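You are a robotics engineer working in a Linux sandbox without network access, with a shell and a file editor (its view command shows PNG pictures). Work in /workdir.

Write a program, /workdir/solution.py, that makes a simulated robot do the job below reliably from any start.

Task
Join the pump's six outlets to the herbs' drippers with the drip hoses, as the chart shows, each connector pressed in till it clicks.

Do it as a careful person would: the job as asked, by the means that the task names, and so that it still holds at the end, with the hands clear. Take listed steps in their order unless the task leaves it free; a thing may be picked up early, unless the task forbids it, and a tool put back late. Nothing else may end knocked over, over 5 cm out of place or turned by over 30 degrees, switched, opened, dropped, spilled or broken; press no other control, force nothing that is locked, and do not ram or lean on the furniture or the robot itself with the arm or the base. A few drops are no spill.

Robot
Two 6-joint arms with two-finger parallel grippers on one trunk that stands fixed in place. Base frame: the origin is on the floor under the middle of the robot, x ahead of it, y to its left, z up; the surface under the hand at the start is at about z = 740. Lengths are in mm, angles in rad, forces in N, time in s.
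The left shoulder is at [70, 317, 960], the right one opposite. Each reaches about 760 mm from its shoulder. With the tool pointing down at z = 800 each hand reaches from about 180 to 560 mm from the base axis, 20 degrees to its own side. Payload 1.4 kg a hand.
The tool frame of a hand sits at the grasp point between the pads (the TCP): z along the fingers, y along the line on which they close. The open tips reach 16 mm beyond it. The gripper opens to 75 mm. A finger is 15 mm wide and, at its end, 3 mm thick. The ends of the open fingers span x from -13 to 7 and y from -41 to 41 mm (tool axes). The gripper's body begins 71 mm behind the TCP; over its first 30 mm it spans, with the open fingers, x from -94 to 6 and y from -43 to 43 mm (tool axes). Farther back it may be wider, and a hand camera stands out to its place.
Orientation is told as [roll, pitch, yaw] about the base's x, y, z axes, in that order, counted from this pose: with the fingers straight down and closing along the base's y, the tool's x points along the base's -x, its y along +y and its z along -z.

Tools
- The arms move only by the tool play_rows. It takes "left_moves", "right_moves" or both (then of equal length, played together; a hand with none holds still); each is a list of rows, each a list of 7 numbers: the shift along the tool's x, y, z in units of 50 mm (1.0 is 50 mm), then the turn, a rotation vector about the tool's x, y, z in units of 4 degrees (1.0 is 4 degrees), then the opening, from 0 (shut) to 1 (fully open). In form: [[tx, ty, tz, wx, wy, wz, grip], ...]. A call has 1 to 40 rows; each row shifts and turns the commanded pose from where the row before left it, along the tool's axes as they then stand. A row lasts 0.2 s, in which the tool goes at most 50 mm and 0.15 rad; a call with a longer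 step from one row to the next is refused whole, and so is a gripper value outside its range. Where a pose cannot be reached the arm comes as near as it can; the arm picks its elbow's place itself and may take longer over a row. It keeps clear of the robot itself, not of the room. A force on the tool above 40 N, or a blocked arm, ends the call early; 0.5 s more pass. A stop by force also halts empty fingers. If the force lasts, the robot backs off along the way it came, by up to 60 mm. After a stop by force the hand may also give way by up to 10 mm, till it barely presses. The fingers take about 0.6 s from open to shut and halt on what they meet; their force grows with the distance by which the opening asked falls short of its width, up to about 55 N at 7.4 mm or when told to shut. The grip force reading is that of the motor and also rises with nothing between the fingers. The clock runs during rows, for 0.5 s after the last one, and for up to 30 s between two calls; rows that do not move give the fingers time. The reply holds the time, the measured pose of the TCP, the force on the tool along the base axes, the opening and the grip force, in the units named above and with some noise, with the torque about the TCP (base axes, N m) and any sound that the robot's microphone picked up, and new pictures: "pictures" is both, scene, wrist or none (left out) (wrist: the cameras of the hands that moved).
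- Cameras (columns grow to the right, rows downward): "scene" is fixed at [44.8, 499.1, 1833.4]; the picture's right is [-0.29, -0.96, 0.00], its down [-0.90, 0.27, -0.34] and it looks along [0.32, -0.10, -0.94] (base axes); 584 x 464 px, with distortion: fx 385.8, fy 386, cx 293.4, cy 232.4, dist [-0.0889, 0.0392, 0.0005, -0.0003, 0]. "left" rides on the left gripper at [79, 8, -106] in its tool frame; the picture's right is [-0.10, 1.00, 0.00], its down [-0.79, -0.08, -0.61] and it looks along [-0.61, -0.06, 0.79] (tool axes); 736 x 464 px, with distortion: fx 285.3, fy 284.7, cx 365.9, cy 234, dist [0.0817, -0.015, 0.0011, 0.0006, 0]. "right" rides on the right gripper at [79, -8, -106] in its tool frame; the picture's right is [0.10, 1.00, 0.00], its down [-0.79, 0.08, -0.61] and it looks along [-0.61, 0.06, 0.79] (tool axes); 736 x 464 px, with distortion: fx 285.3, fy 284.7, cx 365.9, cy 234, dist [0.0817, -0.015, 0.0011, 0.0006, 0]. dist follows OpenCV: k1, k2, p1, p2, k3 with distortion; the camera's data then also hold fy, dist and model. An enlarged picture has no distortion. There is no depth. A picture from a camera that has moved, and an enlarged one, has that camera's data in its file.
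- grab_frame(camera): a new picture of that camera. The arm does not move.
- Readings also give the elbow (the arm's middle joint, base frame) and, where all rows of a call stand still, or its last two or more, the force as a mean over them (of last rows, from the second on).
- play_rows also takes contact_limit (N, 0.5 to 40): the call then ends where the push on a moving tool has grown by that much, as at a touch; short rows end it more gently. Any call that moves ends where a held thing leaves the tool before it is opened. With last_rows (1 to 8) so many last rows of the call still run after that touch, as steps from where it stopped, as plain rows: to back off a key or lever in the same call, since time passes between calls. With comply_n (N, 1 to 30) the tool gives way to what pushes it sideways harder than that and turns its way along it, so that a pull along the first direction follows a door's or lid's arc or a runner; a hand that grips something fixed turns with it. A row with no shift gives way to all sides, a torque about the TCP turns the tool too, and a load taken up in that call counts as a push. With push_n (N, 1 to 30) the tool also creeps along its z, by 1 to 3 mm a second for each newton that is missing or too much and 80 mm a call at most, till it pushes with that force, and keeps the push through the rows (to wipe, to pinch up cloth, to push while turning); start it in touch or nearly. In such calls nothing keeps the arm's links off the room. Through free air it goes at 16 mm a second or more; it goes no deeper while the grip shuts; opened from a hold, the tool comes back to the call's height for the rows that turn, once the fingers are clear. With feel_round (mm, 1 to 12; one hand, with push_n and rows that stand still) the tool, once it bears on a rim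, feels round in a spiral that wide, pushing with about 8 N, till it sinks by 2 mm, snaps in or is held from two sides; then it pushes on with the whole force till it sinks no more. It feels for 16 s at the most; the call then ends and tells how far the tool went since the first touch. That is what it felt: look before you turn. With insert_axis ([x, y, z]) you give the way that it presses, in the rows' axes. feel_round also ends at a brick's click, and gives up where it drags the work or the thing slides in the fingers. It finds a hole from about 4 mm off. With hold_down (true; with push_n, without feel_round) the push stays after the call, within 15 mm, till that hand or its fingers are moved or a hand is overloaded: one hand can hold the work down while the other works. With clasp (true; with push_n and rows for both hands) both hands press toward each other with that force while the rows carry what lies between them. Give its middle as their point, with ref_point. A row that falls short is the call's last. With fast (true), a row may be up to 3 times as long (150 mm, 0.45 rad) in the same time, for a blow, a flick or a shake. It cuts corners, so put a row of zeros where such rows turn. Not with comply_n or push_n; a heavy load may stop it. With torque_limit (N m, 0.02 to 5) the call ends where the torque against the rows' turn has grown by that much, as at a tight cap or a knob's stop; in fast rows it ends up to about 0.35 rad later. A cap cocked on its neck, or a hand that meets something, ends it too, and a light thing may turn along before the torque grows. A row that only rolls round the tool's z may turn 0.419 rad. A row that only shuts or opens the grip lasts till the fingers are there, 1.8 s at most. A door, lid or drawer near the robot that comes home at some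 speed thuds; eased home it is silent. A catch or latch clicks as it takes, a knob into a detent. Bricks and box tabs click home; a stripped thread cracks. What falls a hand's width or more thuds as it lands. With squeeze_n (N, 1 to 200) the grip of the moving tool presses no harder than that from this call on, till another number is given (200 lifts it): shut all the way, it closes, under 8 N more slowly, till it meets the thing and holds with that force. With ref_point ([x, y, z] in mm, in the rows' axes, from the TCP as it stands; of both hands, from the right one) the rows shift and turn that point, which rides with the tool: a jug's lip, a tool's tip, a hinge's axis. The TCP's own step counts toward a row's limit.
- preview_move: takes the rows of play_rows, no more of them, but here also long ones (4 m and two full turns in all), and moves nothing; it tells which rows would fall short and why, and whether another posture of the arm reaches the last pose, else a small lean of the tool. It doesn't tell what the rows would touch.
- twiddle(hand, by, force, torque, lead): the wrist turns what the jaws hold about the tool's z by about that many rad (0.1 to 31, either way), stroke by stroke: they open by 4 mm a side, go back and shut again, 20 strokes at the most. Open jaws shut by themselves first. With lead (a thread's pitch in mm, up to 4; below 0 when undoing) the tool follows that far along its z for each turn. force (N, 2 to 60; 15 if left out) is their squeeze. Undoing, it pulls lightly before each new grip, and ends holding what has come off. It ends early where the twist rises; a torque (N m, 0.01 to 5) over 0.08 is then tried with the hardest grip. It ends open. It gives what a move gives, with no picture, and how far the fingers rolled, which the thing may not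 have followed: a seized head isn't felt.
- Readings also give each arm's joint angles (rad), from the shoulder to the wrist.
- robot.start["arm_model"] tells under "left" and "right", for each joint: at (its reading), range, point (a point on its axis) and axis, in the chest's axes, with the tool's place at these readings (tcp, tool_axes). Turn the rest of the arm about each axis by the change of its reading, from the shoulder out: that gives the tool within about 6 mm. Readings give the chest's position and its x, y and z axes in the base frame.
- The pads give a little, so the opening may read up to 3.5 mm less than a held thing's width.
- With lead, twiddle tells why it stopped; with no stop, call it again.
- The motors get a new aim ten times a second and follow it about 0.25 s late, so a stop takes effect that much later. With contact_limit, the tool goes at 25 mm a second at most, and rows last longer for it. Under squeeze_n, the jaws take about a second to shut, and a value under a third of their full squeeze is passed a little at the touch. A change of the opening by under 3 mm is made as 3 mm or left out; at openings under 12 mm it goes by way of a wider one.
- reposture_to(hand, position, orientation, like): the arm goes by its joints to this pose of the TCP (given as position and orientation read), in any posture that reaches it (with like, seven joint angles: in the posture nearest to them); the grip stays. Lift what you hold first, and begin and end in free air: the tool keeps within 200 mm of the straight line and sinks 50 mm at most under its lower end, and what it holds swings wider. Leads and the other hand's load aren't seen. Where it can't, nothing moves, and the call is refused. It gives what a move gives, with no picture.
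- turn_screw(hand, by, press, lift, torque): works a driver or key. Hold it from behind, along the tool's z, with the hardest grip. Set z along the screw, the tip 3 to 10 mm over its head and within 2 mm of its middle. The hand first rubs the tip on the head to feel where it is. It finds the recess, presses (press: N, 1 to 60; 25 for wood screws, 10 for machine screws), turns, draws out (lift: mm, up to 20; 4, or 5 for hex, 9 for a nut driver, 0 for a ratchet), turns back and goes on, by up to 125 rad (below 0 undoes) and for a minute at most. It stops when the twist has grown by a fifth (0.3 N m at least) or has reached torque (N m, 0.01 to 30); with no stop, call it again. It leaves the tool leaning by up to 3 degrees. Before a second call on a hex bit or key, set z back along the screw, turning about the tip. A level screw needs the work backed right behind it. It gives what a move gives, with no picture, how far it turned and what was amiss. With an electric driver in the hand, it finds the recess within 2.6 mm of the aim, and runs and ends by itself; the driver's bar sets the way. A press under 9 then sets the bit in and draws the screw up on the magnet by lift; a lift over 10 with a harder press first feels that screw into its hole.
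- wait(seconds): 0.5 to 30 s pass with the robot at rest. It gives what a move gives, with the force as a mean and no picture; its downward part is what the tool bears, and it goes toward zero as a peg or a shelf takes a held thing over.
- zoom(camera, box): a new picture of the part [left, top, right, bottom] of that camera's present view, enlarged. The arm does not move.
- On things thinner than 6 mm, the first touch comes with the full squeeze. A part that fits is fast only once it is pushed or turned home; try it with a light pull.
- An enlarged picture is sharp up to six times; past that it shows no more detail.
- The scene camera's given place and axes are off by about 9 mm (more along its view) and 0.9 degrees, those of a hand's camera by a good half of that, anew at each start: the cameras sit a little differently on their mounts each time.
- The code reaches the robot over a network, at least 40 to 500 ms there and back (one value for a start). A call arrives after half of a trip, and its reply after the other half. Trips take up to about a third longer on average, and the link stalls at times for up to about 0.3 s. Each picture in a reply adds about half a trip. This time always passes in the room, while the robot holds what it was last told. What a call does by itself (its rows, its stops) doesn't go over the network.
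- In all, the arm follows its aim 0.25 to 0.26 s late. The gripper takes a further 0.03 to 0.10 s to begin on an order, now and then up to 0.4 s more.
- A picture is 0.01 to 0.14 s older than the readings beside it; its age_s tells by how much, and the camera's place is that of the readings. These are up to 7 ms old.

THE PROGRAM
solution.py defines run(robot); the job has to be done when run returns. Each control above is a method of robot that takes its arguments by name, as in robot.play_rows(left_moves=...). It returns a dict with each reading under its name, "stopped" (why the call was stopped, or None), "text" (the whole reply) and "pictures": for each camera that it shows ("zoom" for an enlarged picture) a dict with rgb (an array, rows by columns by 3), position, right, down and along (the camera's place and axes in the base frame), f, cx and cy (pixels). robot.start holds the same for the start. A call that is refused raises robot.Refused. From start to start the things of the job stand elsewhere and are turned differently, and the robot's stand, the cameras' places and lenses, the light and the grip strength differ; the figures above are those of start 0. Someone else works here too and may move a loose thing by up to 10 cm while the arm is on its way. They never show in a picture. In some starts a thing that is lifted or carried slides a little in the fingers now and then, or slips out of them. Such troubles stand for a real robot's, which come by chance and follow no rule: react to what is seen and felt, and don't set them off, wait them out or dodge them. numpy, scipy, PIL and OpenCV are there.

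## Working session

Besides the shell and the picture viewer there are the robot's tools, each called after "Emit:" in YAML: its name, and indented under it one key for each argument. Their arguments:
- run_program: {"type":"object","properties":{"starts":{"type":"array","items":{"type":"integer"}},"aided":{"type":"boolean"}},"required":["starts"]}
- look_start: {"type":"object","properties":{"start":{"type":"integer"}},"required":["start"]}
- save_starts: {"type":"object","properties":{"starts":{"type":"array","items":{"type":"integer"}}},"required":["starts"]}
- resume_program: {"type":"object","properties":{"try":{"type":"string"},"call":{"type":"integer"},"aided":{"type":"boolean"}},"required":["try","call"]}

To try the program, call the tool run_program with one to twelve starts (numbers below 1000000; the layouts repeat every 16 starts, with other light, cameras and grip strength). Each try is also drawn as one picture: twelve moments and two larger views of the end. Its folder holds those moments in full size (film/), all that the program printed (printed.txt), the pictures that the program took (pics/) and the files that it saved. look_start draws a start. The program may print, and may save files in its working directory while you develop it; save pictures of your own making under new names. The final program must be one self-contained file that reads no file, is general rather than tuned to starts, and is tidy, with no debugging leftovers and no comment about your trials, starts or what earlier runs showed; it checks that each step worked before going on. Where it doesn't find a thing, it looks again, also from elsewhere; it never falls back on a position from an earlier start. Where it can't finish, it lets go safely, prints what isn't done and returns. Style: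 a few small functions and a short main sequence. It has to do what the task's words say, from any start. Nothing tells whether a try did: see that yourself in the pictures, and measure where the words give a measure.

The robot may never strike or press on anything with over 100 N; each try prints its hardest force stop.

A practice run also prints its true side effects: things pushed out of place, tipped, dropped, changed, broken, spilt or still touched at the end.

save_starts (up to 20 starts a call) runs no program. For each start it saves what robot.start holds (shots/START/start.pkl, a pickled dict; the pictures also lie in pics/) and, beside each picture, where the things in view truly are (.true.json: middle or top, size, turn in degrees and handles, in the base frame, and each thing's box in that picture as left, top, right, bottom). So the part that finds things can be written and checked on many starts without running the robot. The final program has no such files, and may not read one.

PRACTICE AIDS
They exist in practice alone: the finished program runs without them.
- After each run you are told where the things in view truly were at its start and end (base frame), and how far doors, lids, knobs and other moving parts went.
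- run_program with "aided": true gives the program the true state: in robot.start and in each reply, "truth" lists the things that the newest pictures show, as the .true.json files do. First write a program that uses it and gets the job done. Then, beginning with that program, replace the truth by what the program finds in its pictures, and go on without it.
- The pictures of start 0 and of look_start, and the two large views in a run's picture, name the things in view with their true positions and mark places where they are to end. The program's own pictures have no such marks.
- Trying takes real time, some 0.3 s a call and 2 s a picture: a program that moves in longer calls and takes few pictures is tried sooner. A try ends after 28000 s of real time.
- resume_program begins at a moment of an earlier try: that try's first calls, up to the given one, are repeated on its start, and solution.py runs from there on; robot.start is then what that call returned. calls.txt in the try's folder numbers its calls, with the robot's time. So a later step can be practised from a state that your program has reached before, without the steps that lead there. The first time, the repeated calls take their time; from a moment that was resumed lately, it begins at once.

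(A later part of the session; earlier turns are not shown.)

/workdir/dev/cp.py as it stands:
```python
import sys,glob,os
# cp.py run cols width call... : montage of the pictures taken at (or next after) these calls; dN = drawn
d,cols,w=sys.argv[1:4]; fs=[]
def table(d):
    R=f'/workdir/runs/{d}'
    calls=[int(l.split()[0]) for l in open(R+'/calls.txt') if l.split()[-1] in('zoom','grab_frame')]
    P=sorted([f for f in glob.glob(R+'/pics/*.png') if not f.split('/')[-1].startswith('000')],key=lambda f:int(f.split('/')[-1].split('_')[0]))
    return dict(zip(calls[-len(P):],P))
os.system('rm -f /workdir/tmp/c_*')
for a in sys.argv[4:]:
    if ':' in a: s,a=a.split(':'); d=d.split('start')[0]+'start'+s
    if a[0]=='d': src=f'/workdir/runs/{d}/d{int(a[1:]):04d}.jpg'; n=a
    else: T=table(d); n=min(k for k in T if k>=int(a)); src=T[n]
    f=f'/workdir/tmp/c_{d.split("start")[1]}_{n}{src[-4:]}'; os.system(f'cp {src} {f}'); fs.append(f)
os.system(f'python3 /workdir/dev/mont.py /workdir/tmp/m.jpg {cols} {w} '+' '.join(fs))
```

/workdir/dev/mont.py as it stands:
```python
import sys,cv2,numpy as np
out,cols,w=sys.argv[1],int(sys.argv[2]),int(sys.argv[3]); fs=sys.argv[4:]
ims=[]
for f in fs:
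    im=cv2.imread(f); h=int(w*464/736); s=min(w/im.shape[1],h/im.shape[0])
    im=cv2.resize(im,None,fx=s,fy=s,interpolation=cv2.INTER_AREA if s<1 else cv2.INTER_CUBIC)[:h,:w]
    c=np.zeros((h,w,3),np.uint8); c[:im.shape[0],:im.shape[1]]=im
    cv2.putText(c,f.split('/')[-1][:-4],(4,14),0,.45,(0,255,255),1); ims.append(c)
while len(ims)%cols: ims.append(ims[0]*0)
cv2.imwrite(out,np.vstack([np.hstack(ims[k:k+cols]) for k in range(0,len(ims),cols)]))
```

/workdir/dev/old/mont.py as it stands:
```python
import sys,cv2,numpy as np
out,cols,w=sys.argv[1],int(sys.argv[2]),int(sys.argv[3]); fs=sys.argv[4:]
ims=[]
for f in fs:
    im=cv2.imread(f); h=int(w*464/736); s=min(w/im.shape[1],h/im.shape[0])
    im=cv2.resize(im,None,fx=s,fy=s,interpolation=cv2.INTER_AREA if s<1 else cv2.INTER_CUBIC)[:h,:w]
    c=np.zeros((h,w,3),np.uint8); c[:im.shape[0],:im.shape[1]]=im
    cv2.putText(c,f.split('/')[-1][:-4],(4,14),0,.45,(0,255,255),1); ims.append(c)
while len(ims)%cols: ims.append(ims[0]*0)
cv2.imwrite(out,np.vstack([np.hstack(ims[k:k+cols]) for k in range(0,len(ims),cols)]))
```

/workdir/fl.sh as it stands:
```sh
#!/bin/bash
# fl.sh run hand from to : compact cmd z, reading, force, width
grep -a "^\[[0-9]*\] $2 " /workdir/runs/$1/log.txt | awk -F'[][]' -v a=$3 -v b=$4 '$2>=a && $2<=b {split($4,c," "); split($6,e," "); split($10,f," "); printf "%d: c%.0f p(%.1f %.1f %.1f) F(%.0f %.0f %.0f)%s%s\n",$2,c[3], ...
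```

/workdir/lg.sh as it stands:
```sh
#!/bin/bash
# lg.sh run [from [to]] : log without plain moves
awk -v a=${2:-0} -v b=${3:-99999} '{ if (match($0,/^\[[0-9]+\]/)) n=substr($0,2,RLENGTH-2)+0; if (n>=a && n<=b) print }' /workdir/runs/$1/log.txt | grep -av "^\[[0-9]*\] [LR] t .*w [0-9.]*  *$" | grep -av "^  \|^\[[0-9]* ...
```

Emit:
run_program:
  starts: [32,33,36,37,38,39,40,42,43,44,46,47]
  aided: true

```text
start 32: the program ran to its end; ended at 1353 s after 1004 calls; force stops 0; side effects: none; picture: runs/042_start32/film.png
truly, at the start (base frame, mm): drip hose middle [376.0, -34.0, 743.0]; hose connector middle [292.0, -78.0, 747.0], turned 93.0 degrees; hose connector middle [281.0, -40.0, 747.0], turned -72.0 degrees; drip hose middle [314.0, 666.0, 742.0]; hose connector middle [318.0, 762.0, 747.0], turned -16.0 degrees; hose connector middle [357.0, 752.0, 747.0], turned 168.0 degrees; drip hose middle [398.0, 677.0, 742.0]; hose connector middle [402.0, 773.0, 747.0], turned -17.0 degrees; hose connector middle [441.0, 763.0, 747.0], turned 168.0 degrees; drip hose middle [505.0, 661.0, 742.0]; hose connector middle [486.0, 754.0, 747.0], turned -3.0 degrees; hose connector middle [526.0, 754.0, 747.0], turned -178.0 degrees; drip hose middle [444.0, -9.0, 743.0]; hose connector middle [356.0, 28.0, 747.0], turned 48.0 degrees; hose connector middle [379.0, 61.0, 747.0], turned -81.0 degrees; drip hose middle [515.0, -126.0, 742.0]
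truly, at the end (base frame, mm): drip hose middle [387.0, 296.0, 831.0]; hose connector middle [313.0, 271.0, 807.0], turned 169.0 degrees; hose connector middle [390.0, 361.0, 833.0], turned -33.0 degrees; drip hose middle [334.0, 229.0, 881.0]; hose connector middle [315.0, 311.0, 807.0], turned 37.0 degrees; hose connector middle [380.0, 163.0, 833.0], turned -13.0 degrees; drip hose middle [377.0, 285.0, 842.0]; hose connector middle [318.0, 351.0, 807.0], turned 30.0 degrees; hose connector middle [387.0, 295.0, 833.0], turned -10.0 degrees; drip hose middle [390.0, 204.0, 843.0]; hose connector middle [384.0, 229.0, 833.0], turned -12.0 degrees; hose connector middle [312.0, 232.0, 808.0], turned -57.0 degrees; drip hose middle [401.0, 424.0, 851.0]; hose connector middle [397.0, 493.0, 833.0], turned -22.0 degrees; hose connector middle [320.0, 392.0, 807.0], turned -9.0 degrees; drip hose middle [393.0, 394.0, 846.0]

start 33: the program ran to its end; ended at 1425 s after 1056 calls; force stops 0; side effects: none; picture: runs/042_start33/film.png
truly, at the start (base frame, mm): drip hose middle [499.0, -119.0, 744.0]; hose connector middle [406.0, -120.0, 748.0], turned 54.0 degrees; hose connector middle [408.0, -95.0, 747.0], turned 74.0 degrees; drip hose middle [387.0, 600.0, 742.0]; hose connector middle [377.0, 695.0, 747.0], turned -9.0 degrees; hose connector middle [417.0, 691.0, 747.0], turned 176.0 degrees; drip hose middle [476.0, 627.0, 742.0]; hose connector middle [455.0, 720.0, 747.0], turned -1.0 degrees; hose connector middle [495.0, 721.0, 747.0], turned -177.0 degrees; drip hose middle [570.0, 619.0, 742.0]; hose connector middle [540.0, 709.0, 747.0], turned 4.0 degrees; hose connector middle [580.0, 714.0, 747.0], turned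 -171.0 degrees; drip hose middle [520.0, -33.0, 742.0]; hose connector middle [425.0, -45.0, 747.0], turned 83.0 degrees; hose connector middle [429.0, -5.0, 747.0], turned -93.0 degrees; drip hose middle [440.0, -155.0, 743.0]
truly, at the end (base frame, mm): drip hose middle [425.0, 356.0, 847.0]; hose connector middle [409.0, 422.0, 833.0], turned -30.0 degrees; hose connector middle [350.0, 310.0, 808.0], turned -14.0 degrees; drip hose middle [422.0, 215.0, 839.0]; hose connector middle [355.0, 270.0, 807.0], turned 87.0 degrees; hose connector middle [433.0, 226.0, 833.0], turned -18.0 degrees; drip hose middle [436.0, 124.0, 841.0]; hose connector middle [369.0, 151.0, 807.0], turned 147.0 degrees; hose connector middle [440.0, 160.0, 833.0], turned -16.0 degrees; drip hose middle [399.0, 138.0, 857.0]; hose connector middle [448.0, 95.0, 833.0], turned -24.0 degrees; hose connector middle [359.0, 230.0, 807.0], turned 74.0 degrees; drip hose middle [414.0, 321.0, 847.0]; hose connector middle [346.0, 349.0, 807.0], turned 119.0 degrees; hose connector middle [417.0, 357.0, 833.0], turned -30.0 degrees; drip hose middle [433.0, 223.0, 830.0]

start 36: the program ran to its end; ended at 1346 s after 1033 calls; force stops 0; side effects: none; picture: runs/042_start36/film.png
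truly, at the start (base frame, mm): drip hose middle [349.0, -40.0, 743.0]; hose connector middle [253.0, -49.0, 747.0], turned 80.0 degrees; hose connector middle [260.0, -9.0, 747.0], turned 53.0 degrees; drip hose middle [341.0, 655.0, 742.0]; hose connector middle [336.0, 751.0, 747.0], turned -12.0 degrees; hose connector middle [376.0, 744.0, 747.0], turned 173.0 degrees; drip hose middle [430.0, 663.0, 742.0]; hose connector middle [410.0, 756.0, 747.0], turned -2.0 degrees; hose connector middle [450.0, 756.0, 747.0], turned -178.0 degrees; drip hose middle [498.0, 663.0, 742.0]; hose connector middle [478.0, 756.0, 747.0], turned -2.0 degrees; hose connector middle [518.0, 756.0, 747.0], turned -178.0 degrees; drip hose middle [522.0, 37.0, 742.0]; hose connector middle [427.0, 25.0, 747.0], turned 84.0 degrees; hose connector middle [430.0, 65.0, 747.0], turned -93.0 degrees; drip hose middle [435.0, -43.0, 743.0]
truly, at the end (base frame, mm): drip hose middle [384.0, 446.0, 850.0]; hose connector middle [380.0, 515.0, 833.0], turned -22.0 degrees; hose connector middle [306.0, 412.0, 807.0], turned -9.0 degrees; drip hose middle [366.0, 305.0, 842.0]; hose connector middle [305.0, 371.0, 807.0], turned 18.0 degrees; hose connector middle [375.0, 317.0, 833.0], turned -14.0 degrees; drip hose middle [369.0, 213.0, 844.0]; hose connector middle [302.0, 251.0, 807.0], turned 71.0 degrees; hose connector middle [374.0, 251.0, 833.0], turned -15.0 degrees; drip hose middle [332.0, 254.0, 890.0]; hose connector middle [303.0, 331.0, 809.0], turned 10.0 degrees; hose connector middle [372.0, 185.0, 833.0], turned -13.0 degrees; drip hose middle [383.0, 420.0, 844.0]; hose connector middle [307.0, 451.0, 807.0], turned 52.0 degrees; hose connector middle [378.0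, 449.0, 833.0], turned -22.0 degrees; drip hose middle [379.0, 314.0, 829.0]
Outlet 4 is joined, but one of its two clicks was not heard.

start 37: the program ran to its end; ended at 1853 s after 1236 calls; force stops 0; side effects: none; picture: runs/042_start37/film.png
truly, at the start (base frame, mm): drip hose middle [370.0, -88.0, 743.0]; hose connector middle [276.0, -105.0, 747.0], turned 9.0 degrees; hose connector middle [277.0, -65.0, 747.0], turned -91.0 degrees; drip hose middle [312.0, 659.0, 742.0]; hose connector middle [311.0, 755.0, 747.0], turned -14.0 degrees; hose connector middle [350.0, 747.0, 747.0], turned 171.0 degrees; drip hose middle [406.0, 676.0, 742.0]; hose connector middle [394.0, 771.0, 747.0], turned -7.0 degrees; hose connector middle [434.0, 768.0, 747.0], turned 178.0 degrees; drip hose middle [514.0, 663.0, 742.0]; hose connector middle [486.0, 754.0, 747.0], turned 3.0 degrees; hose connector middle [526.0, 758.0, 747.0], turned -173.0 degrees; drip hose middle [501.0, 30.0, 742.0]; hose connector middle [415.0, -12.0, 747.0], turned 102.0 degrees; hose connector middle [405.0, 27.0, 747.0], turned -73.0 degrees; drip hose middle [481.0, -115.0, 743.0]
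truly, at the end (base frame, mm): drip hose middle [399.0, 400.0, 845.0]; hose connector middle [323.0, 428.0, 807.0], turned 87.0 degrees; hose connector middle [395.0, 427.0, 833.0], turned -11.0 degrees; drip hose middle [367.0, -102.0, 748.0]; hose connector middle [366.0, -141.0, 747.0], turned -91.0 degrees; hose connector middle [380.0, -87.0, 750.0], turned -58.0 degrees; drip hose middle [386.0, 274.0, 853.0]; hose connector middle [324.0, 348.0, 807.0], turned 37.0 degrees; hose connector middle [396.0, 295.0, 833.0], turned -27.0 degrees; drip hose middle [514.0, 663.0, 742.0]; hose connector middle [486.0, 754.0, 747.0], turned 3.0 degrees; hose connector middle [526.0, 758.0, 747.0], turned -173.0 degrees; drip hose middle [405.0, 428.0, 842.0]; hose connector middle [324.0, 388.0, 807.0], turned 98.0 degrees; hose connector middle [395.0, 493.0, 833.0], turned -27.0 degrees; drip hose middle [400.0, 296.0, 847.0]
The job is not finished: a hose takes too many steps.
Outlet 4 is not joined to its dripper.
Outlet 6 is not joined to its dripper.

start 38: the program ran to its end; ended at 1699 s after 1012 calls; force stops 0; side effects: none; picture: runs/042_start38/film.png
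truly, at the start (base frame, mm): drip hose middle [323.0, -15.0, 742.0]; hose connector middle [240.0, -62.0, 747.0], turned 105.0 degrees; hose connector middle [228.0, -24.0, 747.0], turned -70.0 degrees; drip hose middle [303.0, 720.0, 742.0]; hose connector middle [278.0, 812.0, 747.0], turned 1.0 degrees; hose connector middle [318.0, 814.0, 747.0], turned -174.0 degrees; drip hose middle [382.0, 723.0, 743.0]; hose connector middle [358.0, 815.0, 747.0], turned -1.0 degrees; hose connector middle [398.0, 817.0, 747.0], turned -168.0 degrees; drip hose middle [436.0, 726.0, 743.0]; hose connector middle [442.0, 821.0, 747.0], turned 163.0 degrees; hose connector middle [480.0, 810.0, 747.0], turned 168.0 degrees; drip hose middle [460.0, 132.0, 742.0]; hose connector middle [379.0, 82.0, 747.0], turned 107.0 degrees; hose connector middle [365.0, 120.0, 747.0], turned -68.0 degrees; drip hose middle [412.0, -69.0, 742.0]
truly, at the end (base frame, mm): drip hose middle [327.0, 365.0, 840.0]; hose connector middle [327.0, 426.0, 834.0], turned 165.0 degrees; hose connector middle [252.0, 336.0, 807.0], turned -56.0 degrees; drip hose middle [281.0, 300.0, 888.0]; hose connector middle [253.0, 376.0, 807.0], turned 28.0 degrees; hose connector middle [320.0, 229.0, 833.0], turned -15.0 degrees; drip hose middle [312.0, 345.0, 845.0]; hose connector middle [256.0, 416.0, 807.0], turned 39.0 degrees; hose connector middle [325.0, 361.0, 833.0], turned -17.0 degrees; drip hose middle [324.0, 277.0, 835.0]; hose connector middle [251.0, 297.0, 807.0], turned 100.0 degrees; hose connector middle [322.0, 295.0, 837.0], turned -35.0 degrees; drip hose middle [337.0, 492.0, 849.0]; hose connector middle [333.0, 559.0, 833.0], turned -33.0 degrees; hose connector middle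 [257.0, 457.0, 807.0], turned -14.0 degrees; drip hose middle [329.0, 462.0, 849.0]
Outlet 6 is joined, but one of its two clicks was not heard.

start 39: the program ran to its end; ended at 1638 s after 1050 calls; force stops 0; side effects: none; picture: runs/042_start39/film.png
truly, at the start (base frame, mm): drip hose middle [402.0, -15.0, 742.0]; hose connector middle [308.0, -35.0, 747.0], turned 88.0 degrees; hose connector middle [308.0, 5.0, 747.0], turned -88.0 degrees; drip hose middle [254.0, 717.0, 742.0]; hose connector middle [270.0, 811.0, 747.0], turned -24.0 degrees; hose connector middle [307.0, 797.0, 747.0], turned 161.0 degrees; drip hose middle [365.0, 719.0, 742.0]; hose connector middle [352.0, 813.0, 747.0], turned -6.0 degrees; hose connector middle [392.0, 811.0, 747.0], turned 178.0 degrees; drip hose middle [446.0, 713.0, 742.0]; hose connector middle [430.0, 807.0, 747.0], turned -5.0 degrees; hose connector middle [471.0, 805.0, 747.0], turned -180.0 degrees; drip hose middle [322.0, 48.0, 742.0]; hose connector middle [230.0, 21.0, 747.0], turned 93.0 degrees; hose connector middle [227.0, 61.0, 747.0], turned -83.0 degrees; drip hose middle [466.0, -83.0, 742.0]
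truly, at the end (base frame, mm): drip hose middle [316.0, 412.0, 844.0]; hose connector middle [254.0, 453.0, 807.0], turned 110.0 degrees; hose connector middle [326.0, 447.0, 833.0], turned -32.0 degrees; drip hose middle [286.0, 310.0, 872.0]; hose connector middle [318.0, 315.0, 833.0], turned -10.0 degrees; hose connector middle [250.0, 373.0, 807.0], turned -94.0 degrees; drip hose middle [273.0, 257.0, 894.0]; hose connector middle [309.0, 184.0, 833.0], turned -16.0 degrees; hose connector middle [247.0, 332.0, 807.0], turned -120.0 degrees; drip hose middle [281.0, 267.0, 880.0]; hose connector middle [314.0, 250.0, 833.0], turned -14.0 degrees; hose connector middle [241.0, 253.0, 807.0], turned -37.0 degrees; drip hose middle [327.0, 449.0, 837.0]; hose connector middle [252.0, 413.0, 807.0], turned 164.0 degrees; hose connector middle [330.0, 513.0, 833.0], turned -47.0 degrees; drip hose middle [323.0, 314.0, 856.0]

start 40: the program ran to its end; ended at 1611 s after 1011 calls; force stops 0; side effects: none; picture: runs/042_start40/film.png
truly, at the start (base frame, mm): drip hose middle [355.0, -112.0, 742.0]; hose connector middle [263.0, -88.0, 747.0], turned 62.0 degrees; hose connector middle [281.0, -52.0, 747.0], turned -115.0 degrees; drip hose middle [295.0, 661.0, 742.0]; hose connector middle [315.0, 755.0, 747.0], turned -27.0 degrees; hose connector middle [352.0, 738.0, 747.0], turned 158.0 degrees; drip hose middle [419.0, 673.0, 742.0]; hose connector middle [403.0, 768.0, 747.0], turned -5.0 degrees; hose connector middle [443.0, 766.0, 747.0], turned -180.0 degrees; drip hose middle [510.0, 678.0, 742.0]; hose connector middle [482.0, 770.0, 747.0], turned 2.0 degrees; hose connector middle [522.0, 773.0, 747.0], turned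 -173.0 degrees; drip hose middle [500.0, 23.0, 742.0]; hose connector middle [414.0, -19.0, 747.0], turned 101.0 degrees; hose connector middle [405.0, 20.0, 747.0], turned -74.0 degrees; drip hose middle [431.0, -120.0, 744.0]
truly, at the end (base frame, mm): drip hose middle [380.0, 412.0, 838.0]; hose connector middle [320.0, 455.0, 807.0], turned 90.0 degrees; hose connector middle [391.0, 447.0, 833.0], turned -54.0 degrees; drip hose middle [322.0, 238.0, 876.0]; hose connector middle [308.0, 335.0, 807.0], turned 11.0 degrees; hose connector middle [367.0, 185.0, 834.0], turned -10.0 degrees; drip hose middle [370.0, 305.0, 848.0]; hose connector middle [312.0, 375.0, 807.0], turned 19.0 degrees; hose connector middle [379.0, 316.0, 834.0], turned -11.0 degrees; drip hose middle [365.0, 212.0, 846.0]; hose connector middle [301.0, 256.0, 807.0], turned 75.0 degrees; hose connector middle [373.0, 250.0, 834.0], turned -22.0 degrees; drip hose middle [397.0, 450.0, 834.0]; hose connector middle [316.0, 415.0, 807.0], turned 105.0 degrees; hose connector middle [397.0, 513.0, 833.0], turned -28.0 degrees; drip hose middle [384.0, 322.0, 837.0]

start 42: the program ran to its end; ended at 1361 s after 832 calls; force stops 1, the hardest at 44 N; side effects: dp hose3 b is still touched; dp hose3 is still touched; picture: runs/042_start42/film.png
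truly, at the start (base frame, mm): drip hose middle [367.0, -82.0, 745.0]; hose connector middle [276.0, -115.0, 747.0], turned 93.0 degrees; hose connector middle [273.0, -75.0, 747.0], turned 95.0 degrees; drip hose middle [356.0, 638.0, 742.0]; hose connector middle [320.0, 727.0, 747.0], turned 8.0 degrees; hose connector middle [360.0, 734.0, 747.0], turned -167.0 degrees; drip hose middle [430.0, 661.0, 742.0]; hose connector middle [405.0, 753.0, 747.0], turned 1.0 degrees; hose connector middle [445.0, 755.0, 747.0], turned -174.0 degrees; drip hose middle [507.0, 677.0, 742.0]; hose connector middle [487.0, 771.0, 747.0], turned -2.0 degrees; hose connector middle [527.0, 771.0, 747.0], turned -177.0 degrees; drip hose middle [410.0, -57.0, 743.0]; hose connector middle [322.0, -18.0, 747.0], turned 50.0 degrees; hose connector middle [346.0, 14.0, 747.0], turned -125.0 degrees; drip hose middle [469.0, -134.0, 743.0]
truly, at the end (base frame, mm): drip hose middle [388.0, 359.0, 849.0]; hose connector middle [317.0, 390.0, 807.0], turned 97.0 degrees; hose connector middle [388.0, 389.0, 833.0], turned -28.0 degrees; drip hose middle [366.0, 243.0, 859.0]; hose connector middle [315.0, 311.0, 807.0], turned 88.0 degrees; hose connector middle [386.0, 257.0, 833.0], turned -14.0 degrees; drip hose middle [389.0, -103.0, 780.0]; hose connector middle [307.0, -210.0, 748.0], turned 129.0 degrees; hose connector middle [391.0, -109.0, 838.0], turned 47.0 degrees; drip hose middle [507.0, 677.0, 742.0]; hose connector middle [487.0, 771.0, 747.0], turned -2.0 degrees; hose connector middle [527.0, 771.0, 747.0], turned -177.0 degrees; drip hose middle [397.0, 390.0, 848.0]; hose connector middle [389.0, 454.0, 833.0], turned -25.0 degrees; hose connector middle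 [316.0, 351.0, 808.0], turned -8.0 degrees; drip hose middle [393.0, 257.0, 852.0]
The job is not finished: the right hand fell short.
Outlet 4 is not joined to its dripper.
Outlet 6 is not joined to its dripper.

start 43: the program ran to its end; ended at 1619 s after 957 calls; force stops 0; side effects: none; picture: runs/042_start43/film.png
truly, at the start (base frame, mm): drip hose middle [529.0, -53.0, 743.0]; hose connector middle [472.0, -135.0, 747.0], turned 126.0 degrees; hose connector middle [435.0, -80.0, 751.0], turned -87.0 degrees; drip hose middle [290.0, 665.0, 742.0]; hose connector middle [312.0, 757.0, 747.0], turned -28.0 degrees; hose connector middle [348.0, 740.0, 747.0], turned 157.0 degrees; drip hose middle [414.0, 649.0, 742.0]; hose connector middle [400.0, 743.0, 747.0], turned -6.0 degrees; hose connector middle [440.0, 741.0, 747.0], turned 179.0 degrees; drip hose middle [499.0, 664.0, 742.0]; hose connector middle [473.0, 756.0, 747.0], turned 1.0 degrees; hose connector middle [513.0, 759.0, 747.0], turned -174.0 degrees; drip hose middle [492.0, 50.0, 742.0]; hose connector middle [407.0, 6.0, 747.0], turned 104.0 degrees; hose connector middle [396.0, 44.0, 747.0], turned -72.0 degrees; drip hose middle [403.0, -71.0, 743.0]
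truly, at the end (base frame, mm): drip hose middle [383.0, 300.0, 828.0]; hose connector middle [308.0, 267.0, 807.0], turned 102.0 degrees; hose connector middle [374.0, 365.0, 833.0], turned -27.0 degrees; drip hose middle [344.0, 235.0, 891.0]; hose connector middle [305.0, 307.0, 807.0], turned 5.0 degrees; hose connector middle [387.0, 168.0, 833.0], turned -28.0 degrees; drip hose middle [343.0, 284.0, 863.0]; hose connector middle [378.0, 300.0, 833.0], turned -13.0 degrees; hose connector middle [304.0, 348.0, 807.0], turned -109.0 degrees; drip hose middle [392.0, 210.0, 840.0]; hose connector middle [383.0, 234.0, 833.0], turned -17.0 degrees; hose connector middle [312.0, 228.0, 807.0], turned -52.0 degrees; drip hose middle [375.0, 426.0, 855.0]; hose connector middle [365.0, 497.0, 833.0], turned -34.0 degrees; hose connector middle [300.0, 388.0, 807.0], turned -13.0 degrees; drip hose middle [369.0, 394.0, 853.0]

start 44: the program ran to its end; ended at 1332 s after 1034 calls; force stops 0; side effects: none; picture: runs/042_start44/film.png
truly, at the start (base frame, mm): drip hose middle [502.0, -115.0, 742.0]; hose connector middle [408.0, -135.0, 747.0], turned 88.0 degrees; hose connector middle [408.0, -95.0, 747.0], turned -88.0 degrees; drip hose middle [388.0, 601.0, 742.0]; hose connector middle [377.0, 696.0, 747.0], turned -8.0 degrees; hose connector middle [417.0, 692.0, 747.0], turned 177.0 degrees; drip hose middle [467.0, 625.0, 742.0]; hose connector middle [458.0, 720.0, 747.0], turned -9.0 degrees; hose connector middle [498.0, 715.0, 747.0], turned 176.0 degrees; drip hose middle [548.0, 613.0, 742.0]; hose connector middle [528.0, 706.0, 747.0], turned -2.0 degrees; hose connector middle [568.0, 706.0, 747.0], turned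 -178.0 degrees; drip hose middle [545.0, 17.0, 742.0]; hose connector middle [452.0, -6.0, 747.0], turned 90.0 degrees; hose connector middle [451.0, 34.0, 747.0], turned -86.0 degrees; drip hose middle [502.0, -183.0, 742.0]
truly, at the end (base frame, mm): drip hose middle [428.0, 371.0, 847.0]; hose connector middle [415.0, 385.0, 833.0], turned -13.0 degrees; hose connector middle [344.0, 384.0, 807.0], turned -56.0 degrees; drip hose middle [384.0, 248.0, 866.0]; hose connector middle [418.0, 253.0, 833.0], turned -13.0 degrees; hose connector middle [345.0, 305.0, 807.0], turned -97.0 degrees; drip hose middle [432.0, 174.0, 848.0]; hose connector middle [419.0, 187.0, 834.0], turned -11.0 degrees; hose connector middle [347.0, 184.0, 807.0], turned -56.0 degrees; drip hose middle [385.0, 199.0, 884.0]; hose connector middle [420.0, 121.0, 833.0], turned -14.0 degrees; hose connector middle [345.0, 264.0, 807.0], turned -120.0 degrees; drip hose middle [424.0, 389.0, 851.0]; hose connector middle [414.0, 451.0, 833.0], turned -22.0 degrees; hose connector middle [344.0, 345.0, 807.0], turned -19.0 degrees; drip hose middle [419.0, 250.0, 829.0]

start 46: the program ran to its end; ended at 1453 s after 1057 calls; force stops 0; side effects: none; picture: runs/042_start46/film.png
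truly, at the start (base frame, mm): drip hose middle [452.0, -63.0, 744.0]; hose connector middle [358.0, -85.0, 747.0], turned 75.0 degrees; hose connector middle [358.0, -45.0, 747.0], turned -43.0 degrees; drip hose middle [359.0, 640.0, 742.0]; hose connector middle [321.0, 728.0, 747.0], turned 9.0 degrees; hose connector middle [361.0, 737.0, 747.0], turned -166.0 degrees; drip hose middle [416.0, 677.0, 742.0]; hose connector middle [397.0, 772.0, 747.0], turned -4.0 degrees; hose connector middle [437.0, 770.0, 747.0], turned -177.0 degrees; drip hose middle [498.0, 663.0, 742.0]; hose connector middle [478.0, 756.0, 747.0], turned -2.0 degrees; hose connector middle [518.0, 756.0, 747.0], turned -178.0 degrees; drip hose middle [394.0, -14.0, 743.0]; hose connector middle [301.0, 12.0, 747.0], turned 58.0 degrees; hose connector middle [321.0, 47.0, 747.0], turned -101.0 degrees; drip hose middle [452.0, -133.0, 742.0]
truly, at the end (base frame, mm): drip hose middle [398.0, 428.0, 850.0]; hose connector middle [385.0, 443.0, 833.0], turned -13.0 degrees; hose connector middle [313.0, 440.0, 807.0], turned -70.0 degrees; drip hose middle [361.0, 255.0, 890.0]; hose connector middle [397.0, 179.0, 833.0], turned -24.0 degrees; hose connector middle [318.0, 321.0, 807.0], turned -106.0 degrees; drip hose middle [355.0, 308.0, 865.0]; hose connector middle [391.0, 311.0, 833.0], turned -14.0 degrees; hose connector middle [317.0, 361.0, 807.0], turned -111.0 degrees; drip hose middle [383.0, 230.0, 834.0]; hose connector middle [322.0, 241.0, 808.0], turned 125.0 degrees; hose connector middle [394.0, 245.0, 833.0], turned -30.0 degrees; drip hose middle [393.0, 443.0, 852.0]; hose connector middle [382.0, 508.0, 833.0], turned -25.0 degrees; hose connector middle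 [315.0, 400.0, 807.0], turned -8.0 degrees; drip hose middle [397.0, 311.0, 860.0]

start 47: the program ran to its end; ended at 2944 s after 1574 calls; force stops 1, the hardest at 45 N; side effects: none; picture: runs/042_start47/film.png
truly, at the start (base frame, mm): drip hose middle [383.0, -74.0, 742.0]; hose connector middle [289.0, -89.0, 747.0], turned 85.0 degrees; hose connector middle [291.0, -49.0, 747.0], turned -91.0 degrees; drip hose middle [354.0, 678.0, 742.0]; hose connector middle [326.0, 769.0, 747.0], turned 3.0 degrees; hose connector middle [367.0, 772.0, 747.0], turned -173.0 degrees; drip hose middle [434.0, 680.0, 742.0]; hose connector middle [406.0, 771.0, 747.0], turned 3.0 degrees; hose connector middle [446.0, 775.0, 747.0], turned -172.0 degrees; drip hose middle [505.0, 668.0, 742.0]; hose connector middle [487.0, 761.0, 747.0], turned -3.0 degrees; hose connector middle [527.0, 761.0, 747.0], turned -179.0 degrees; drip hose middle [456.0, -11.0, 742.0]; hose connector middle [364.0, 16.0, 747.0], turned 59.0 degrees; hose connector middle [384.0, 52.0, 747.0], turned -116.0 degrees; drip hose middle [503.0, -178.0, 742.0]
truly, at the end (base frame, mm): drip hose middle [369.0, 396.0, 850.0]; hose connector middle [308.0, 429.0, 807.0], turned 123.0 degrees; hose connector middle [380.0, 425.0, 833.0], turned -22.0 degrees; drip hose middle [363.0, 287.0, 839.0]; hose connector middle [304.0, 350.0, 807.0], turned 100.0 degrees; hose connector middle [373.0, 293.0, 833.0], turned -19.0 degrees; drip hose middle [369.0, 204.0, 847.0]; hose connector middle [369.0, 227.0, 833.0], turned -14.0 degrees; hose connector middle [297.0, 230.0, 807.0], turned -57.0 degrees; drip hose middle [318.0, 217.0, 824.0]; hose connector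 middle [365.0, 161.0, 833.0], turned 106.0 degrees; hose connector middle [301.0, 310.0, 807.0], turned -172.0 degrees; drip hose middle [386.0, 422.0, 849.0]; hose connector middle [384.0, 491.0, 834.0], turned -43.0 degrees; hose connector middle [306.0, 390.0, 807.0], turned -11.0 degrees; drip hose middle [373.0, 292.0, 829.0]
```

```bash
cd /workdir; for s in 32 33 36 37 38 39 40 42 43 44 46 47; do echo "== $s"; grep -a "TROUBLE\|NOCLICK\|leant\|pop\|CAUGHT \[a\|regrip" runs/042_start$s/log.txt | sed 's/advance>//' | cut -c1-170; done
```

```text
== 32
[169] regrip above mouth 1.7763478297369166
[227] TROUBLE the second end does not lie free take_second_end
[283] regrip above mouth 1.8313671443676844
[294] regrip above mouth -1.668809068245199
[432] TROUBLE the second end does not lie free take_second_end
[482] regrip above mouth 3.301193333739585
[493] regrip above mouth -0.41132774756769847
[640] regrip above mouth 3.2132546098035526
[788] regrip above mouth 2.285356981629467
[941] regrip above mouth 3.332847525082645
[989] regrip above mouth 2.3823301782533375
== 33
[154] regrip above mouth 3.267367232820719
[281] regrip above mouth 0.9537786586284083
[591] regrip above mouth 1.6148279530634206
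[755] regrip above mouth 2.9353342122720405
[801] regrip above mouth 3.8826457844948408
[965] regrip above mouth 2.4333662776010936
[1038] regrip above mouth 2.5348613962752484
== 36
[150] regrip above mouth 1.7971555385290034
[276] regrip above mouth 2.391816522329983
[406] regrip above mouth 2.7125235470990683
[561] regrip above mouth 1.0279379079096784
[719] regrip above mouth 2.5153044985653437
[874] regrip above mouth 2.623296068214868
[972] regrip above mouth 2.947590365992823
[983] regrip above mouth 0.9272002779546754
[994] regrip above mouth 0.1540028521325968
[1007] regrip above mouth -0.43379939665265105
[1021] regrip above mouth -0.2139312893722595
[1027] NOCLICK 3
== 37
[174] regrip above mouth 5.734862252910598
[314] regrip above mouth 4.2280994337200175
[615] regrip above mouth 5.71922341060662
[788] TROUBLE a socket is not to be seen plug_first_end>plug_in>find_hole>hover
[800] TROUBLE a socket is not to be seen plug_first_end>plug_in>find_hole>hover
[812] TROUBLE a socket is not to be seen plug_first_end>plug_in>find_hole>hover
[887] TROUBLE the second end does not lie free take_second_end
[903] TROUBLE the second end does not lie free take_second_end
[919] TROUBLE the second end does not lie free take_second_end
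[989] TROUBLE the second end does not lie free take_second_end
[1005] TROUBLE the second end does not lie free take_second_end
[1021] TROUBLE the second end does not lie free take_second_end
[1092] TROUBLE the second end does not lie free take_second_end
[1108] TROUBLE the second end does not lie free take_second_end
[1123] TROUBLE the second end does not lie free take_second_end
[1194] TROUBLE the second end does not lie free take_second_end
[1210] TROUBLE the second end does not lie free take_second_end
[1226] TROUBLE the second end does not lie free take_second_end
== 38
[135] regrip above mouth 3.394256523984014
[265] regrip above mouth 2.4351437807974614
[430] regrip above mouth 3.127432203530039
[475] regrip above mouth 0.6127751806885289
[598] regrip above mouth 2.2120391966192816
[747] regrip above mouth 10.469932788799571
[762] regrip above mouth 2.474888168701986
[773] regrip above mouth 1.254542950124986
[784] regrip above mouth -0.03108318149509348
[798] regrip above mouth -0.5145299149564698
[803] NOCLICK 10
[949] regrip above mouth 1.6187814378311662
[958] regrip above mouth 1.426438485234423
[998] regrip above mouth 2.149983026973562
== 39
[174] regrip above mouth -0.26399800718291994
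[225] regrip above mouth -1.74632576299169
[314] regrip above mouth 0.9417378843523933
[436] regrip above mouth 3.1426673164156194
[446] regrip above mouth -0.3749283640919896
[490] regrip above mouth 1.2531318883800673
[604] regrip above mouth 3.293554010885364
[614] regrip above mouth 1.3110393741522544
[626] regrip above mouth 0.8981096816476263
[639] regrip above mouth 0.5904230970076553
[685] regrip above mouth -1.0951128736263858
[732] TROUBLE the right hand missed the waist of a connector fetch>lift_any>pick_waist>clasp
[831] regrip above mouth 1.8444895765121567
[984] regrip above mouth 0.25954480447289974
[1008] TROUBLE the right hand fell short hand_over>route>play
[1011] TROUBLE the right hand fell short recover>withdraw>line>route>play
[1033] regrip above mouth 1.982090050287354
== 40
[154] regrip above mouth 3.251008378913353
[202] regrip above mouth 0.8530575378641028
[301] regrip above mouth 1.9945197794247247
[312] regrip above mouth -1.892242892702024
[353] regrip above mouth 3.0206693522093513
[449] regrip above mouth 1.8196022923725033
[491] regrip above mouth -0.13101512354558978
[611] regrip above mouth 1.5346517613898256
[651] regrip above mouth 0.6150110258535132
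[771] regrip above mouth 1.1225495969497394
[942] regrip above mouth 1.64152201919408
[994] regrip above mouth 1.0092012143296911
== 42
[178] regrip above mouth -0.8799319742264685
[224] regrip above mouth 0.8872461359314008
[232] regrip above mouth -1.4658014609587822
[327] regrip above mouth 3.3120709260058954
[427] TROUBLE the second end does not lie free take_second_end
[483] regrip above mouth 2.6629559970417955
[528] regrip above mouth 1.4318964516626695
[661] regrip above mouth 1.4119940816724659
[704] regrip above mouth 1.4029094176205723
[798] TROUBLE stopped in row 1 (right hand): the force on the tool passed its limit at 44 N (the readings are from after the stop); the commanded pose is now the measured
[801] TROUBLE the right hand fell short recover>withdraw>line>route>play
[804] TROUBLE the right hand fell short recover>withdraw>line>route>play
[807] TROUBLE the right hand fell short recover>withdraw>line>route>play
[810] TROUBLE the right hand fell short recover>withdraw>line>route>play
[813] TROUBLE the right hand fell short recover>withdraw>line>route>play
[816] TROUBLE the right hand fell short recover>withdraw>line>route>play
[819] TROUBLE the right hand fell short recover>withdraw>line>route>play
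[822] TROUBLE the right hand fell short recover>withdraw>line>route>play
[825] TROUBLE the right hand fell short recover>withdraw>line>route>play
== 43
[140] regrip above mouth 3.3595166563196925
[270] regrip above mouth 0.612393245071122
[395] regrip above mouth 2.0062082377549935
[705] regrip above mouth 1.8369010446383414
[847] TROUBLE the second end does not lie free take_second_end
[940] regrip above mouth 3.017380247513153
== 44
[160] regrip above mouth 3.6069240461373395
[305] regrip above mouth 3.0086024221975243
[452] regrip above mouth 2.400207975178039
[504] regrip above mouth 2.2593773911632584
[625] regrip above mouth 2.212953646318526
[668] regrip above mouth 2.861448409045655
[826] regrip above mouth 3.2094361487113923
[954] regrip above mouth 2.9622500777097547
[1005] regrip above mouth 2.204026641834418
[1018] regrip above mouth -1.5035921729692603
== 46
[172] regrip above mouth 3.637195643215584
[308] regrip above mouth 1.7214992942296221
[351] regrip above mouth 4.055889654093786
[493] regrip above mouth 2.2117211462535367
[621] regrip above mouth 2.76063189053216
[663] regrip above mouth 1.2300514620644318
[782] regrip above mouth 2.796381506987784
[849] regrip above mouth -2.245364822032979
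[856] regrip above mouth -0.18069594069706169
[866] regrip above mouth 0.48211089034422233
[877] regrip above mouth -1.6218056227570479
[1000] regrip above mouth 2.1558111005229708
[1042] regrip above mouth 0.7965496992211588
== 47
[128] TROUBLE stopped in row 1 (right hand): the force on the tool passed its limit at 45 N (the readings are from after the stop); the commanded pose is now the measured
[174] regrip above mouth 3.4635218147935225
[274] TROUBLE the second end does not lie free take_second_end
[290] TROUBLE the second end does not lie free take_second_end
[305] L t 584.7 2 cmd [442.5  -5.9 865. ] err [-0.2 -2.5  0.7] [-0.5 -0.4 -0. ] F [-5.8  1.6  0.6] w 12.7  ['the left forearm leant on something, up to 4 N']
[306] TROUBLE the second end does not lie free take_second_end
[713] regrip above mouth 3.45924262989573
[760] regrip above mouth 3.849253876422919
[770] regrip above mouth 3.244916177271143
[780] regrip above mouth 1.2102139838357557
[1003] TROUBLE the second end does not lie free take_second_end
[1049] regrip above mouth 2.2985210594572365
[1118] TROUBLE the left hand missed the waist of a connector fetch>lift_any>pick_waist>clasp
[1197] TROUBLE the second end does not lie free take_second_end
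[1213] TROUBLE the second end does not lie free take_second_end
[1229] TROUBLE the second end does not lie free take_second_end
[1320] TROUBLE the second end does not lie free take_second_end
[1337] TROUBLE the second end does not lie free take_second_end
[1353] TROUBLE the second end does not lie free take_second_end
[1374] TROUBLE the right hand missed the waist of a connector fetch>lift_any>pick_waist>clasp
[1462] TROUBLE the second end does not lie free take_second_end
[1517] regrip above mouth 4.663962449238017
[1560] regrip above mouth 4.354667224906565
```

```bash
cd /workdir && W=260 ./lg.sh 042_start42 770 808; ./fl.sh 042_start42 R 780 804; python3 dev/cp.py 042_start42 3 560 d778 d781 d783 d790 799 802
```

```text
[772] truth [([317.0, 390.0, 807.0], 1), ([388.0, 389.0, 833.0], 1), ([315.0, 311.0, 807.0], 2), ([386.0, 257.0, 833.0], 1), ([330.0, -107.0, 928.0], 55), ([389.0, 454.0, 833.0], 0), ([316.0, 351.0, 808.0], 1)]
[772] fit [ 321.64 -118.98 921.25] [-0.43 -0.72 -0.55] moved [-2.2 -0.13 1.12] 0.85
[776] truth [([317.0, 390.0, 807.0], 1), ([388.0, 389.0, 833.0], 1), ([315.0, 311.0, 807.0], 2), ([386.0, 257.0, 833.0], 1), ([330.0, -107.0, 928.0], 55), ([389.0, 454.0, 833.0], 0), ([316.0, 351.0, 808.0], 1)]
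[776] fit [ 321.66 -119.19 921.82] [-0.43 -0.72 -0.55] moved [ 0.02 -0.21 0.57] 0.86
[776] clasp rear (([ 5.81, -0.49, 23.71]), ([0.31, 0. , 0.95]))
[783] truth [([317.0, 390.0, 807.0], 1), ([388.0, 389.0, 833.0], 1), ([315.0, 311.0, 807.0], 2), ([386.0, 257.0, 833.0], 1), ([383.0, -6.0, 792.0], 8), ([337.0, -57.0, 1060.0], 56), ([389.0, 454.0, 833.0], 0), ([316.0, 351.0, 808.0], 1)]
[783] landing (([ 324.7 , -203.16, 740. ]), 55) 0.3482989797695187 False
[788] truth [([317.0, 390.0, 807.0], 1), ([388.0, 389.0, 833.0], 1), ([315.0, 311.0, 807.0], 2), ([386.0, 257.0, 833.0], 1), ([391.0, -109.0, 838.0], 51), ([389.0, 454.0, 833.0], 0), ([316.0, 351.0, 808.0], 1)]
[788] seen (([ 309.28, -213.85, 755.27]), ([-0.74, -0.66, -0.12])) 0.0 []
[790] truth [([317.0, 390.0, 807.0], 1), ([388.0, 389.0, 833.0], 1), ([315.0, 311.0, 807.0], 2), ([386.0, 257.0, 833.0], 1), ([391.0, -109.0, 838.0], 51), ([389.0, 454.0, 833.0], 0), ([316.0, 351.0, 808.0], 1)]
[790] fit [ 303.73 -209.41 747.19] [-0.73 -0.66 -0.19] moved [-5.54 4.43 -8.08] 0.94
[792] truth [([317.0, 390.0, 807.0], 1), ([388.0, 389.0, 833.0], 1), ([315.0, 311.0, 807.0], 2), ([386.0, 257.0, 833.0], 1), ([391.0, -109.0, 838.0], 51), ([389.0, 454.0, 833.0], 0), ([316.0, 351.0, 808.0], 1)]
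[792] fit [ 301.83 -210.12 747.63] [-0.73 -0.66 -0.18] moved [-1.91 -0.7 0.44] 0.92
[798] R t 1326.6 1 cmd [ 286.3 -224.2 756.2] err [-2.2 0.4 3.4] [ 0.2 0.5 -0.1] F [-5.7 -1.5 15.7] w 19.9 stopped in row 1 (right hand): the force on the tool passed its limit at 44 N (the readings are from after the stop); the commanded pose is now the me 
[798] TROUBLE stopped in row 1 (right hand): the force on the tool passed its limit at 44 N (the readings are from after the stop); the commanded pose is now the measured one advance>take_second_end>pick_pin>touch_down>line>route>play
[799] truth [([317.0, 390.0, 807.0], 1), ([388.0, 389.0, 833.0], 1), ([315.0, 311.0, 807.0], 2), ([386.0, 257.0, 833.0], 1), ([390.0, -109.0, 838.0], 51), ([389.0, 454.0, 833.0], 0), ([316.0, 351.0, 808.0], 1)]
[801] R t 1331.2 5 cmd [ 264.8 -241.7 842.1] err [ 10.7 12.5 -52.6] [-0.1 0.3 0.1] F [ 1.8 -0.4 -1.1] w 25.9 ["right hand: row 3 (row 3: the arm would meet the robot's body; short by 17.0 mm and 0.0 rad)"]
[801] TROUBLE the right hand fell short recover>withdraw>line>route>play
[802] truth [([317.0, 390.0, 807.0], 1), ([388.0, 389.0, 833.0], 1), ([315.0, 311.0, 807.0], 2), ([386.0, 257.0, 833.0], 1), ([391.0, -109.0, 838.0], 51), ([389.0, 454.0, 833.0], 0), ([316.0, 351.0, 808.0], 1)]
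[804] R t 1333.9 5 cmd [ 256.4 -247. 872.1] err [ 19.2 17.8 -82.5] [0. 0. 0.] F [ 1. 0.7 -1.1] w 25.9 ["right hand: row 1 (row 1: the arm would meet the robot's body; short by 18.0 mm and 0.0 rad)"]
[804] TROUBLE the right hand fell short recover>withdraw>line>route>play
[805] truth [([317.0, 390.0, 807.0], 1), ([388.0, 389.0, 833.0], 1), ([315.0, 311.0, 807.0], 2), ([386.0, 257.0, 833.0], 1), ([391.0, -109.0, 838.0], 51), ([389.0, 454.0, 833.0], 0), ([316.0, 351.0, 808.0], 1)]
[807] R t 1336.7 5 cmd [ 256.5 -247. 872.2] err [ 19.2 17.8 -82.6] [0. 0. 0.] F [ 1.3 -0.1 -1.4] w 25.9 ["right hand: row 1 (row 1: the arm would meet the robot's body; short by 18.0 mm and 0.0 rad)"]
[807] TROUBLE the right hand fell short recover>withdraw>line>route>play
[808] truth [([317.0, 390.0, 807.0], 1), ([388.0, 389.0, 833.0], 1), ([315.0, 311.0, 807.0], 2), ([386.0, 257.0, 833.0], 1), ([391.0, -109.0, 838.0], 51), ([389.0, 454.0, 833.0], 0), ([316.0, 351.0, 808.0], 1)]
780: c970 p(274.8 -321.0 969.5) F(-2 2 -1) w 0.0 	789: c836 p(296.4 -228.1 840.9) F(1 -1 2) w 25.9 	791: c776 p(288.0 -222.6 779.9) F(0 -1 2) w 25.9 
793: c767 p(285.9 -224.4 769.4) F(-1 0 0) w 19.9 	794: c767 p(285.2 -224.1 767.8) F(1 1 -1) w 19.9 	795: c764 p(284.9 -223.8 764.4) F(-0 -0 2) w 19.9 
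796: c761 p(285.0 -224.1 760.8) F(-1 1 1) w 19.9 	797: c759 p(284.7 -224.3 760.0) F(-1 -0 2) w 19.9 	798: c756 p(284.1 -223.8 759.6) F(-6 -2 16) w 19.9 stopped in row 1 (right hand): the force on the tool passed its limit at 44 N 
800: c760 p(282.7 -222.3 759.9) F(-3 -1 7) w 25.9 	801: c842 p(275.5 -229.2 789.5) F(2 -0 -1) w 25.9 "right hand out of reach, approached as far as the arm can: row 3 (row 3: the arm would meet the robot's body; short by 17.0 mm and 0.0 rad)"	803: c790 p(275.6 -229.2 789.6) F(0 0 -2) w 25.9 
804: c872 p(275.6 -229.2 789.6) F(1 1 -1) w 25.9 "right hand out of reach, approached as far as the arm can: row 1 (row 1: the arm would meet the robot's body; short by 18.0 mm and 0.0 rad)"		cp: cannot stat '/workdir/runs/042_start42/d0778.jpg': No such file or directory
cp: cannot stat '/workdir/runs/042_start42/d0781.jpg': No such file or directory
cp: cannot stat '/workdir/runs/042_start42/d0783.jpg': No such file or directory
[ WARN:0@0.011] global loadsave.cpp:275 findDecoder imread_('/workdir/tmp/c_42_d778.jpg'): can't open/read file: check file path/integrity
Traceback (most recent call last):
  File "/workdir/dev/mont.py", line 5, in <module>
    im=cv2.imread(f); h=int(w*464/736); s=min(w/im.shape[1],h/im.shape[0])
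                                                ^^^^^^^^
AttributeError: 'NoneType' object has no attribute 'shape'
```

```bash
cd /workdir && W=260 ./lg.sh 042_start47 108 132; ./fl.sh 042_start47 R 115 130; cat fl.sh
```

```text
[109] truth [([308.0, -64.0, 957.0], 48), ([323.0, -26.0, 759.0], 35)]
[109] fit [300.21 -77.13 954.98] [-0.31 -0.72 -0.62] moved [0.72 0.28 0.12] 0.79
[109] clasp rear (([ 3.63, 0.34, 23.5 ]), ([ 0.31, -0. , 0.95]))
[116] truth [([331.0, -17.0, 1056.0], 49), ([347.0, 40.0, 798.0], 10)]
[116] landing (([ 330. , -165.13, 740. ]), 55) 0.33268699540118823 True
[120] truth [([398.0, -68.0, 830.0], 50)]
[120] seen (([ 289.52, -144.02, 737.87]), ([-0.64, -0.77, -0.03])) 0.00080242846 [(190, 0), (204, 0)]
[122] truth [([398.0, -68.0, 830.0], 50)]
[122] fit [ 309.38 -151.32 730.97] [-0.64 -0.77 -0.06] moved [19.86 -7.3 -6.9 ] 0.92
[124] truth [([398.0, -68.0, 830.0], 50)]
[124] fit [ 313.61 -147.8 732.51] [-0.65 -0.76 -0.04] moved [4.23 3.52 1.54] 0.96
[128] R t 243.0 1 cmd [ 300.1 -163.8 743.7] err [-0.5 -0.4 2.8] [0.3 0.4 0.2] F [-3.5 -5. 10.2] w 19.9 stopped in row 1 (right hand): the force on the tool passed its limit at 45 N (the readings are from after the stop); the commanded pose is now the me 
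[128] TROUBLE stopped in row 1 (right hand): the force on the tool passed its limit at 45 N (the readings are from after the stop); the commanded pose is now the measured one advance>take_second_end>pick_pin>touch_down>line>route>play
[129] truth [([398.0, -68.0, 830.0], 50)]
121: c819 p(276.4 -159.6 819.9) F(0 -1 2) w 25.9 	123: c760 p(296.4 -168.7 758.6) F(-1 1 1) w 25.9 	125: c752 p(300.0 -164.3 751.0) F(-1 -1 2) w 19.9 
126: c749 p(300.5 -165.0 749.0) F(0 -0 2) w 19.9 	127: c746 p(299.9 -164.9 747.1) F(1 -0 2) w 19.9 	128: c744 p(299.6 -164.2 746.5) F(-4 -5 10) w 19.9 stopped in row 1 (right hand): the force on the tool passed its limit at 45 N 
130: c746 p(301.4 -166.1 747.0) F(-2 -2 9) w 25.9 		
#!/bin/bash
# fl.sh run hand from to : compact cmd z, reading, force, width
grep -a "^\[[0-9]*\] $2 " /workdir/runs/$1/log.txt | awk -F'[][]' -v a=$3 -v b=$4 '$2>=a && $2<=b {split($4,c," "); split($6,e," "); split($10,f," "); printf "%d: c%.0f p(%.1f %.1f %.1f) F(%.0f %.0f %.0f)%s%s\n",$2,c[3],c[1]+e[1],c[2]+e[2],c[3]+e[3],f[1],f[2],f[3],$11,$12}' | sed "s/'stops so far[^']*'//; s/(the readings.*//; s/  */ /g" | paste - - -
```

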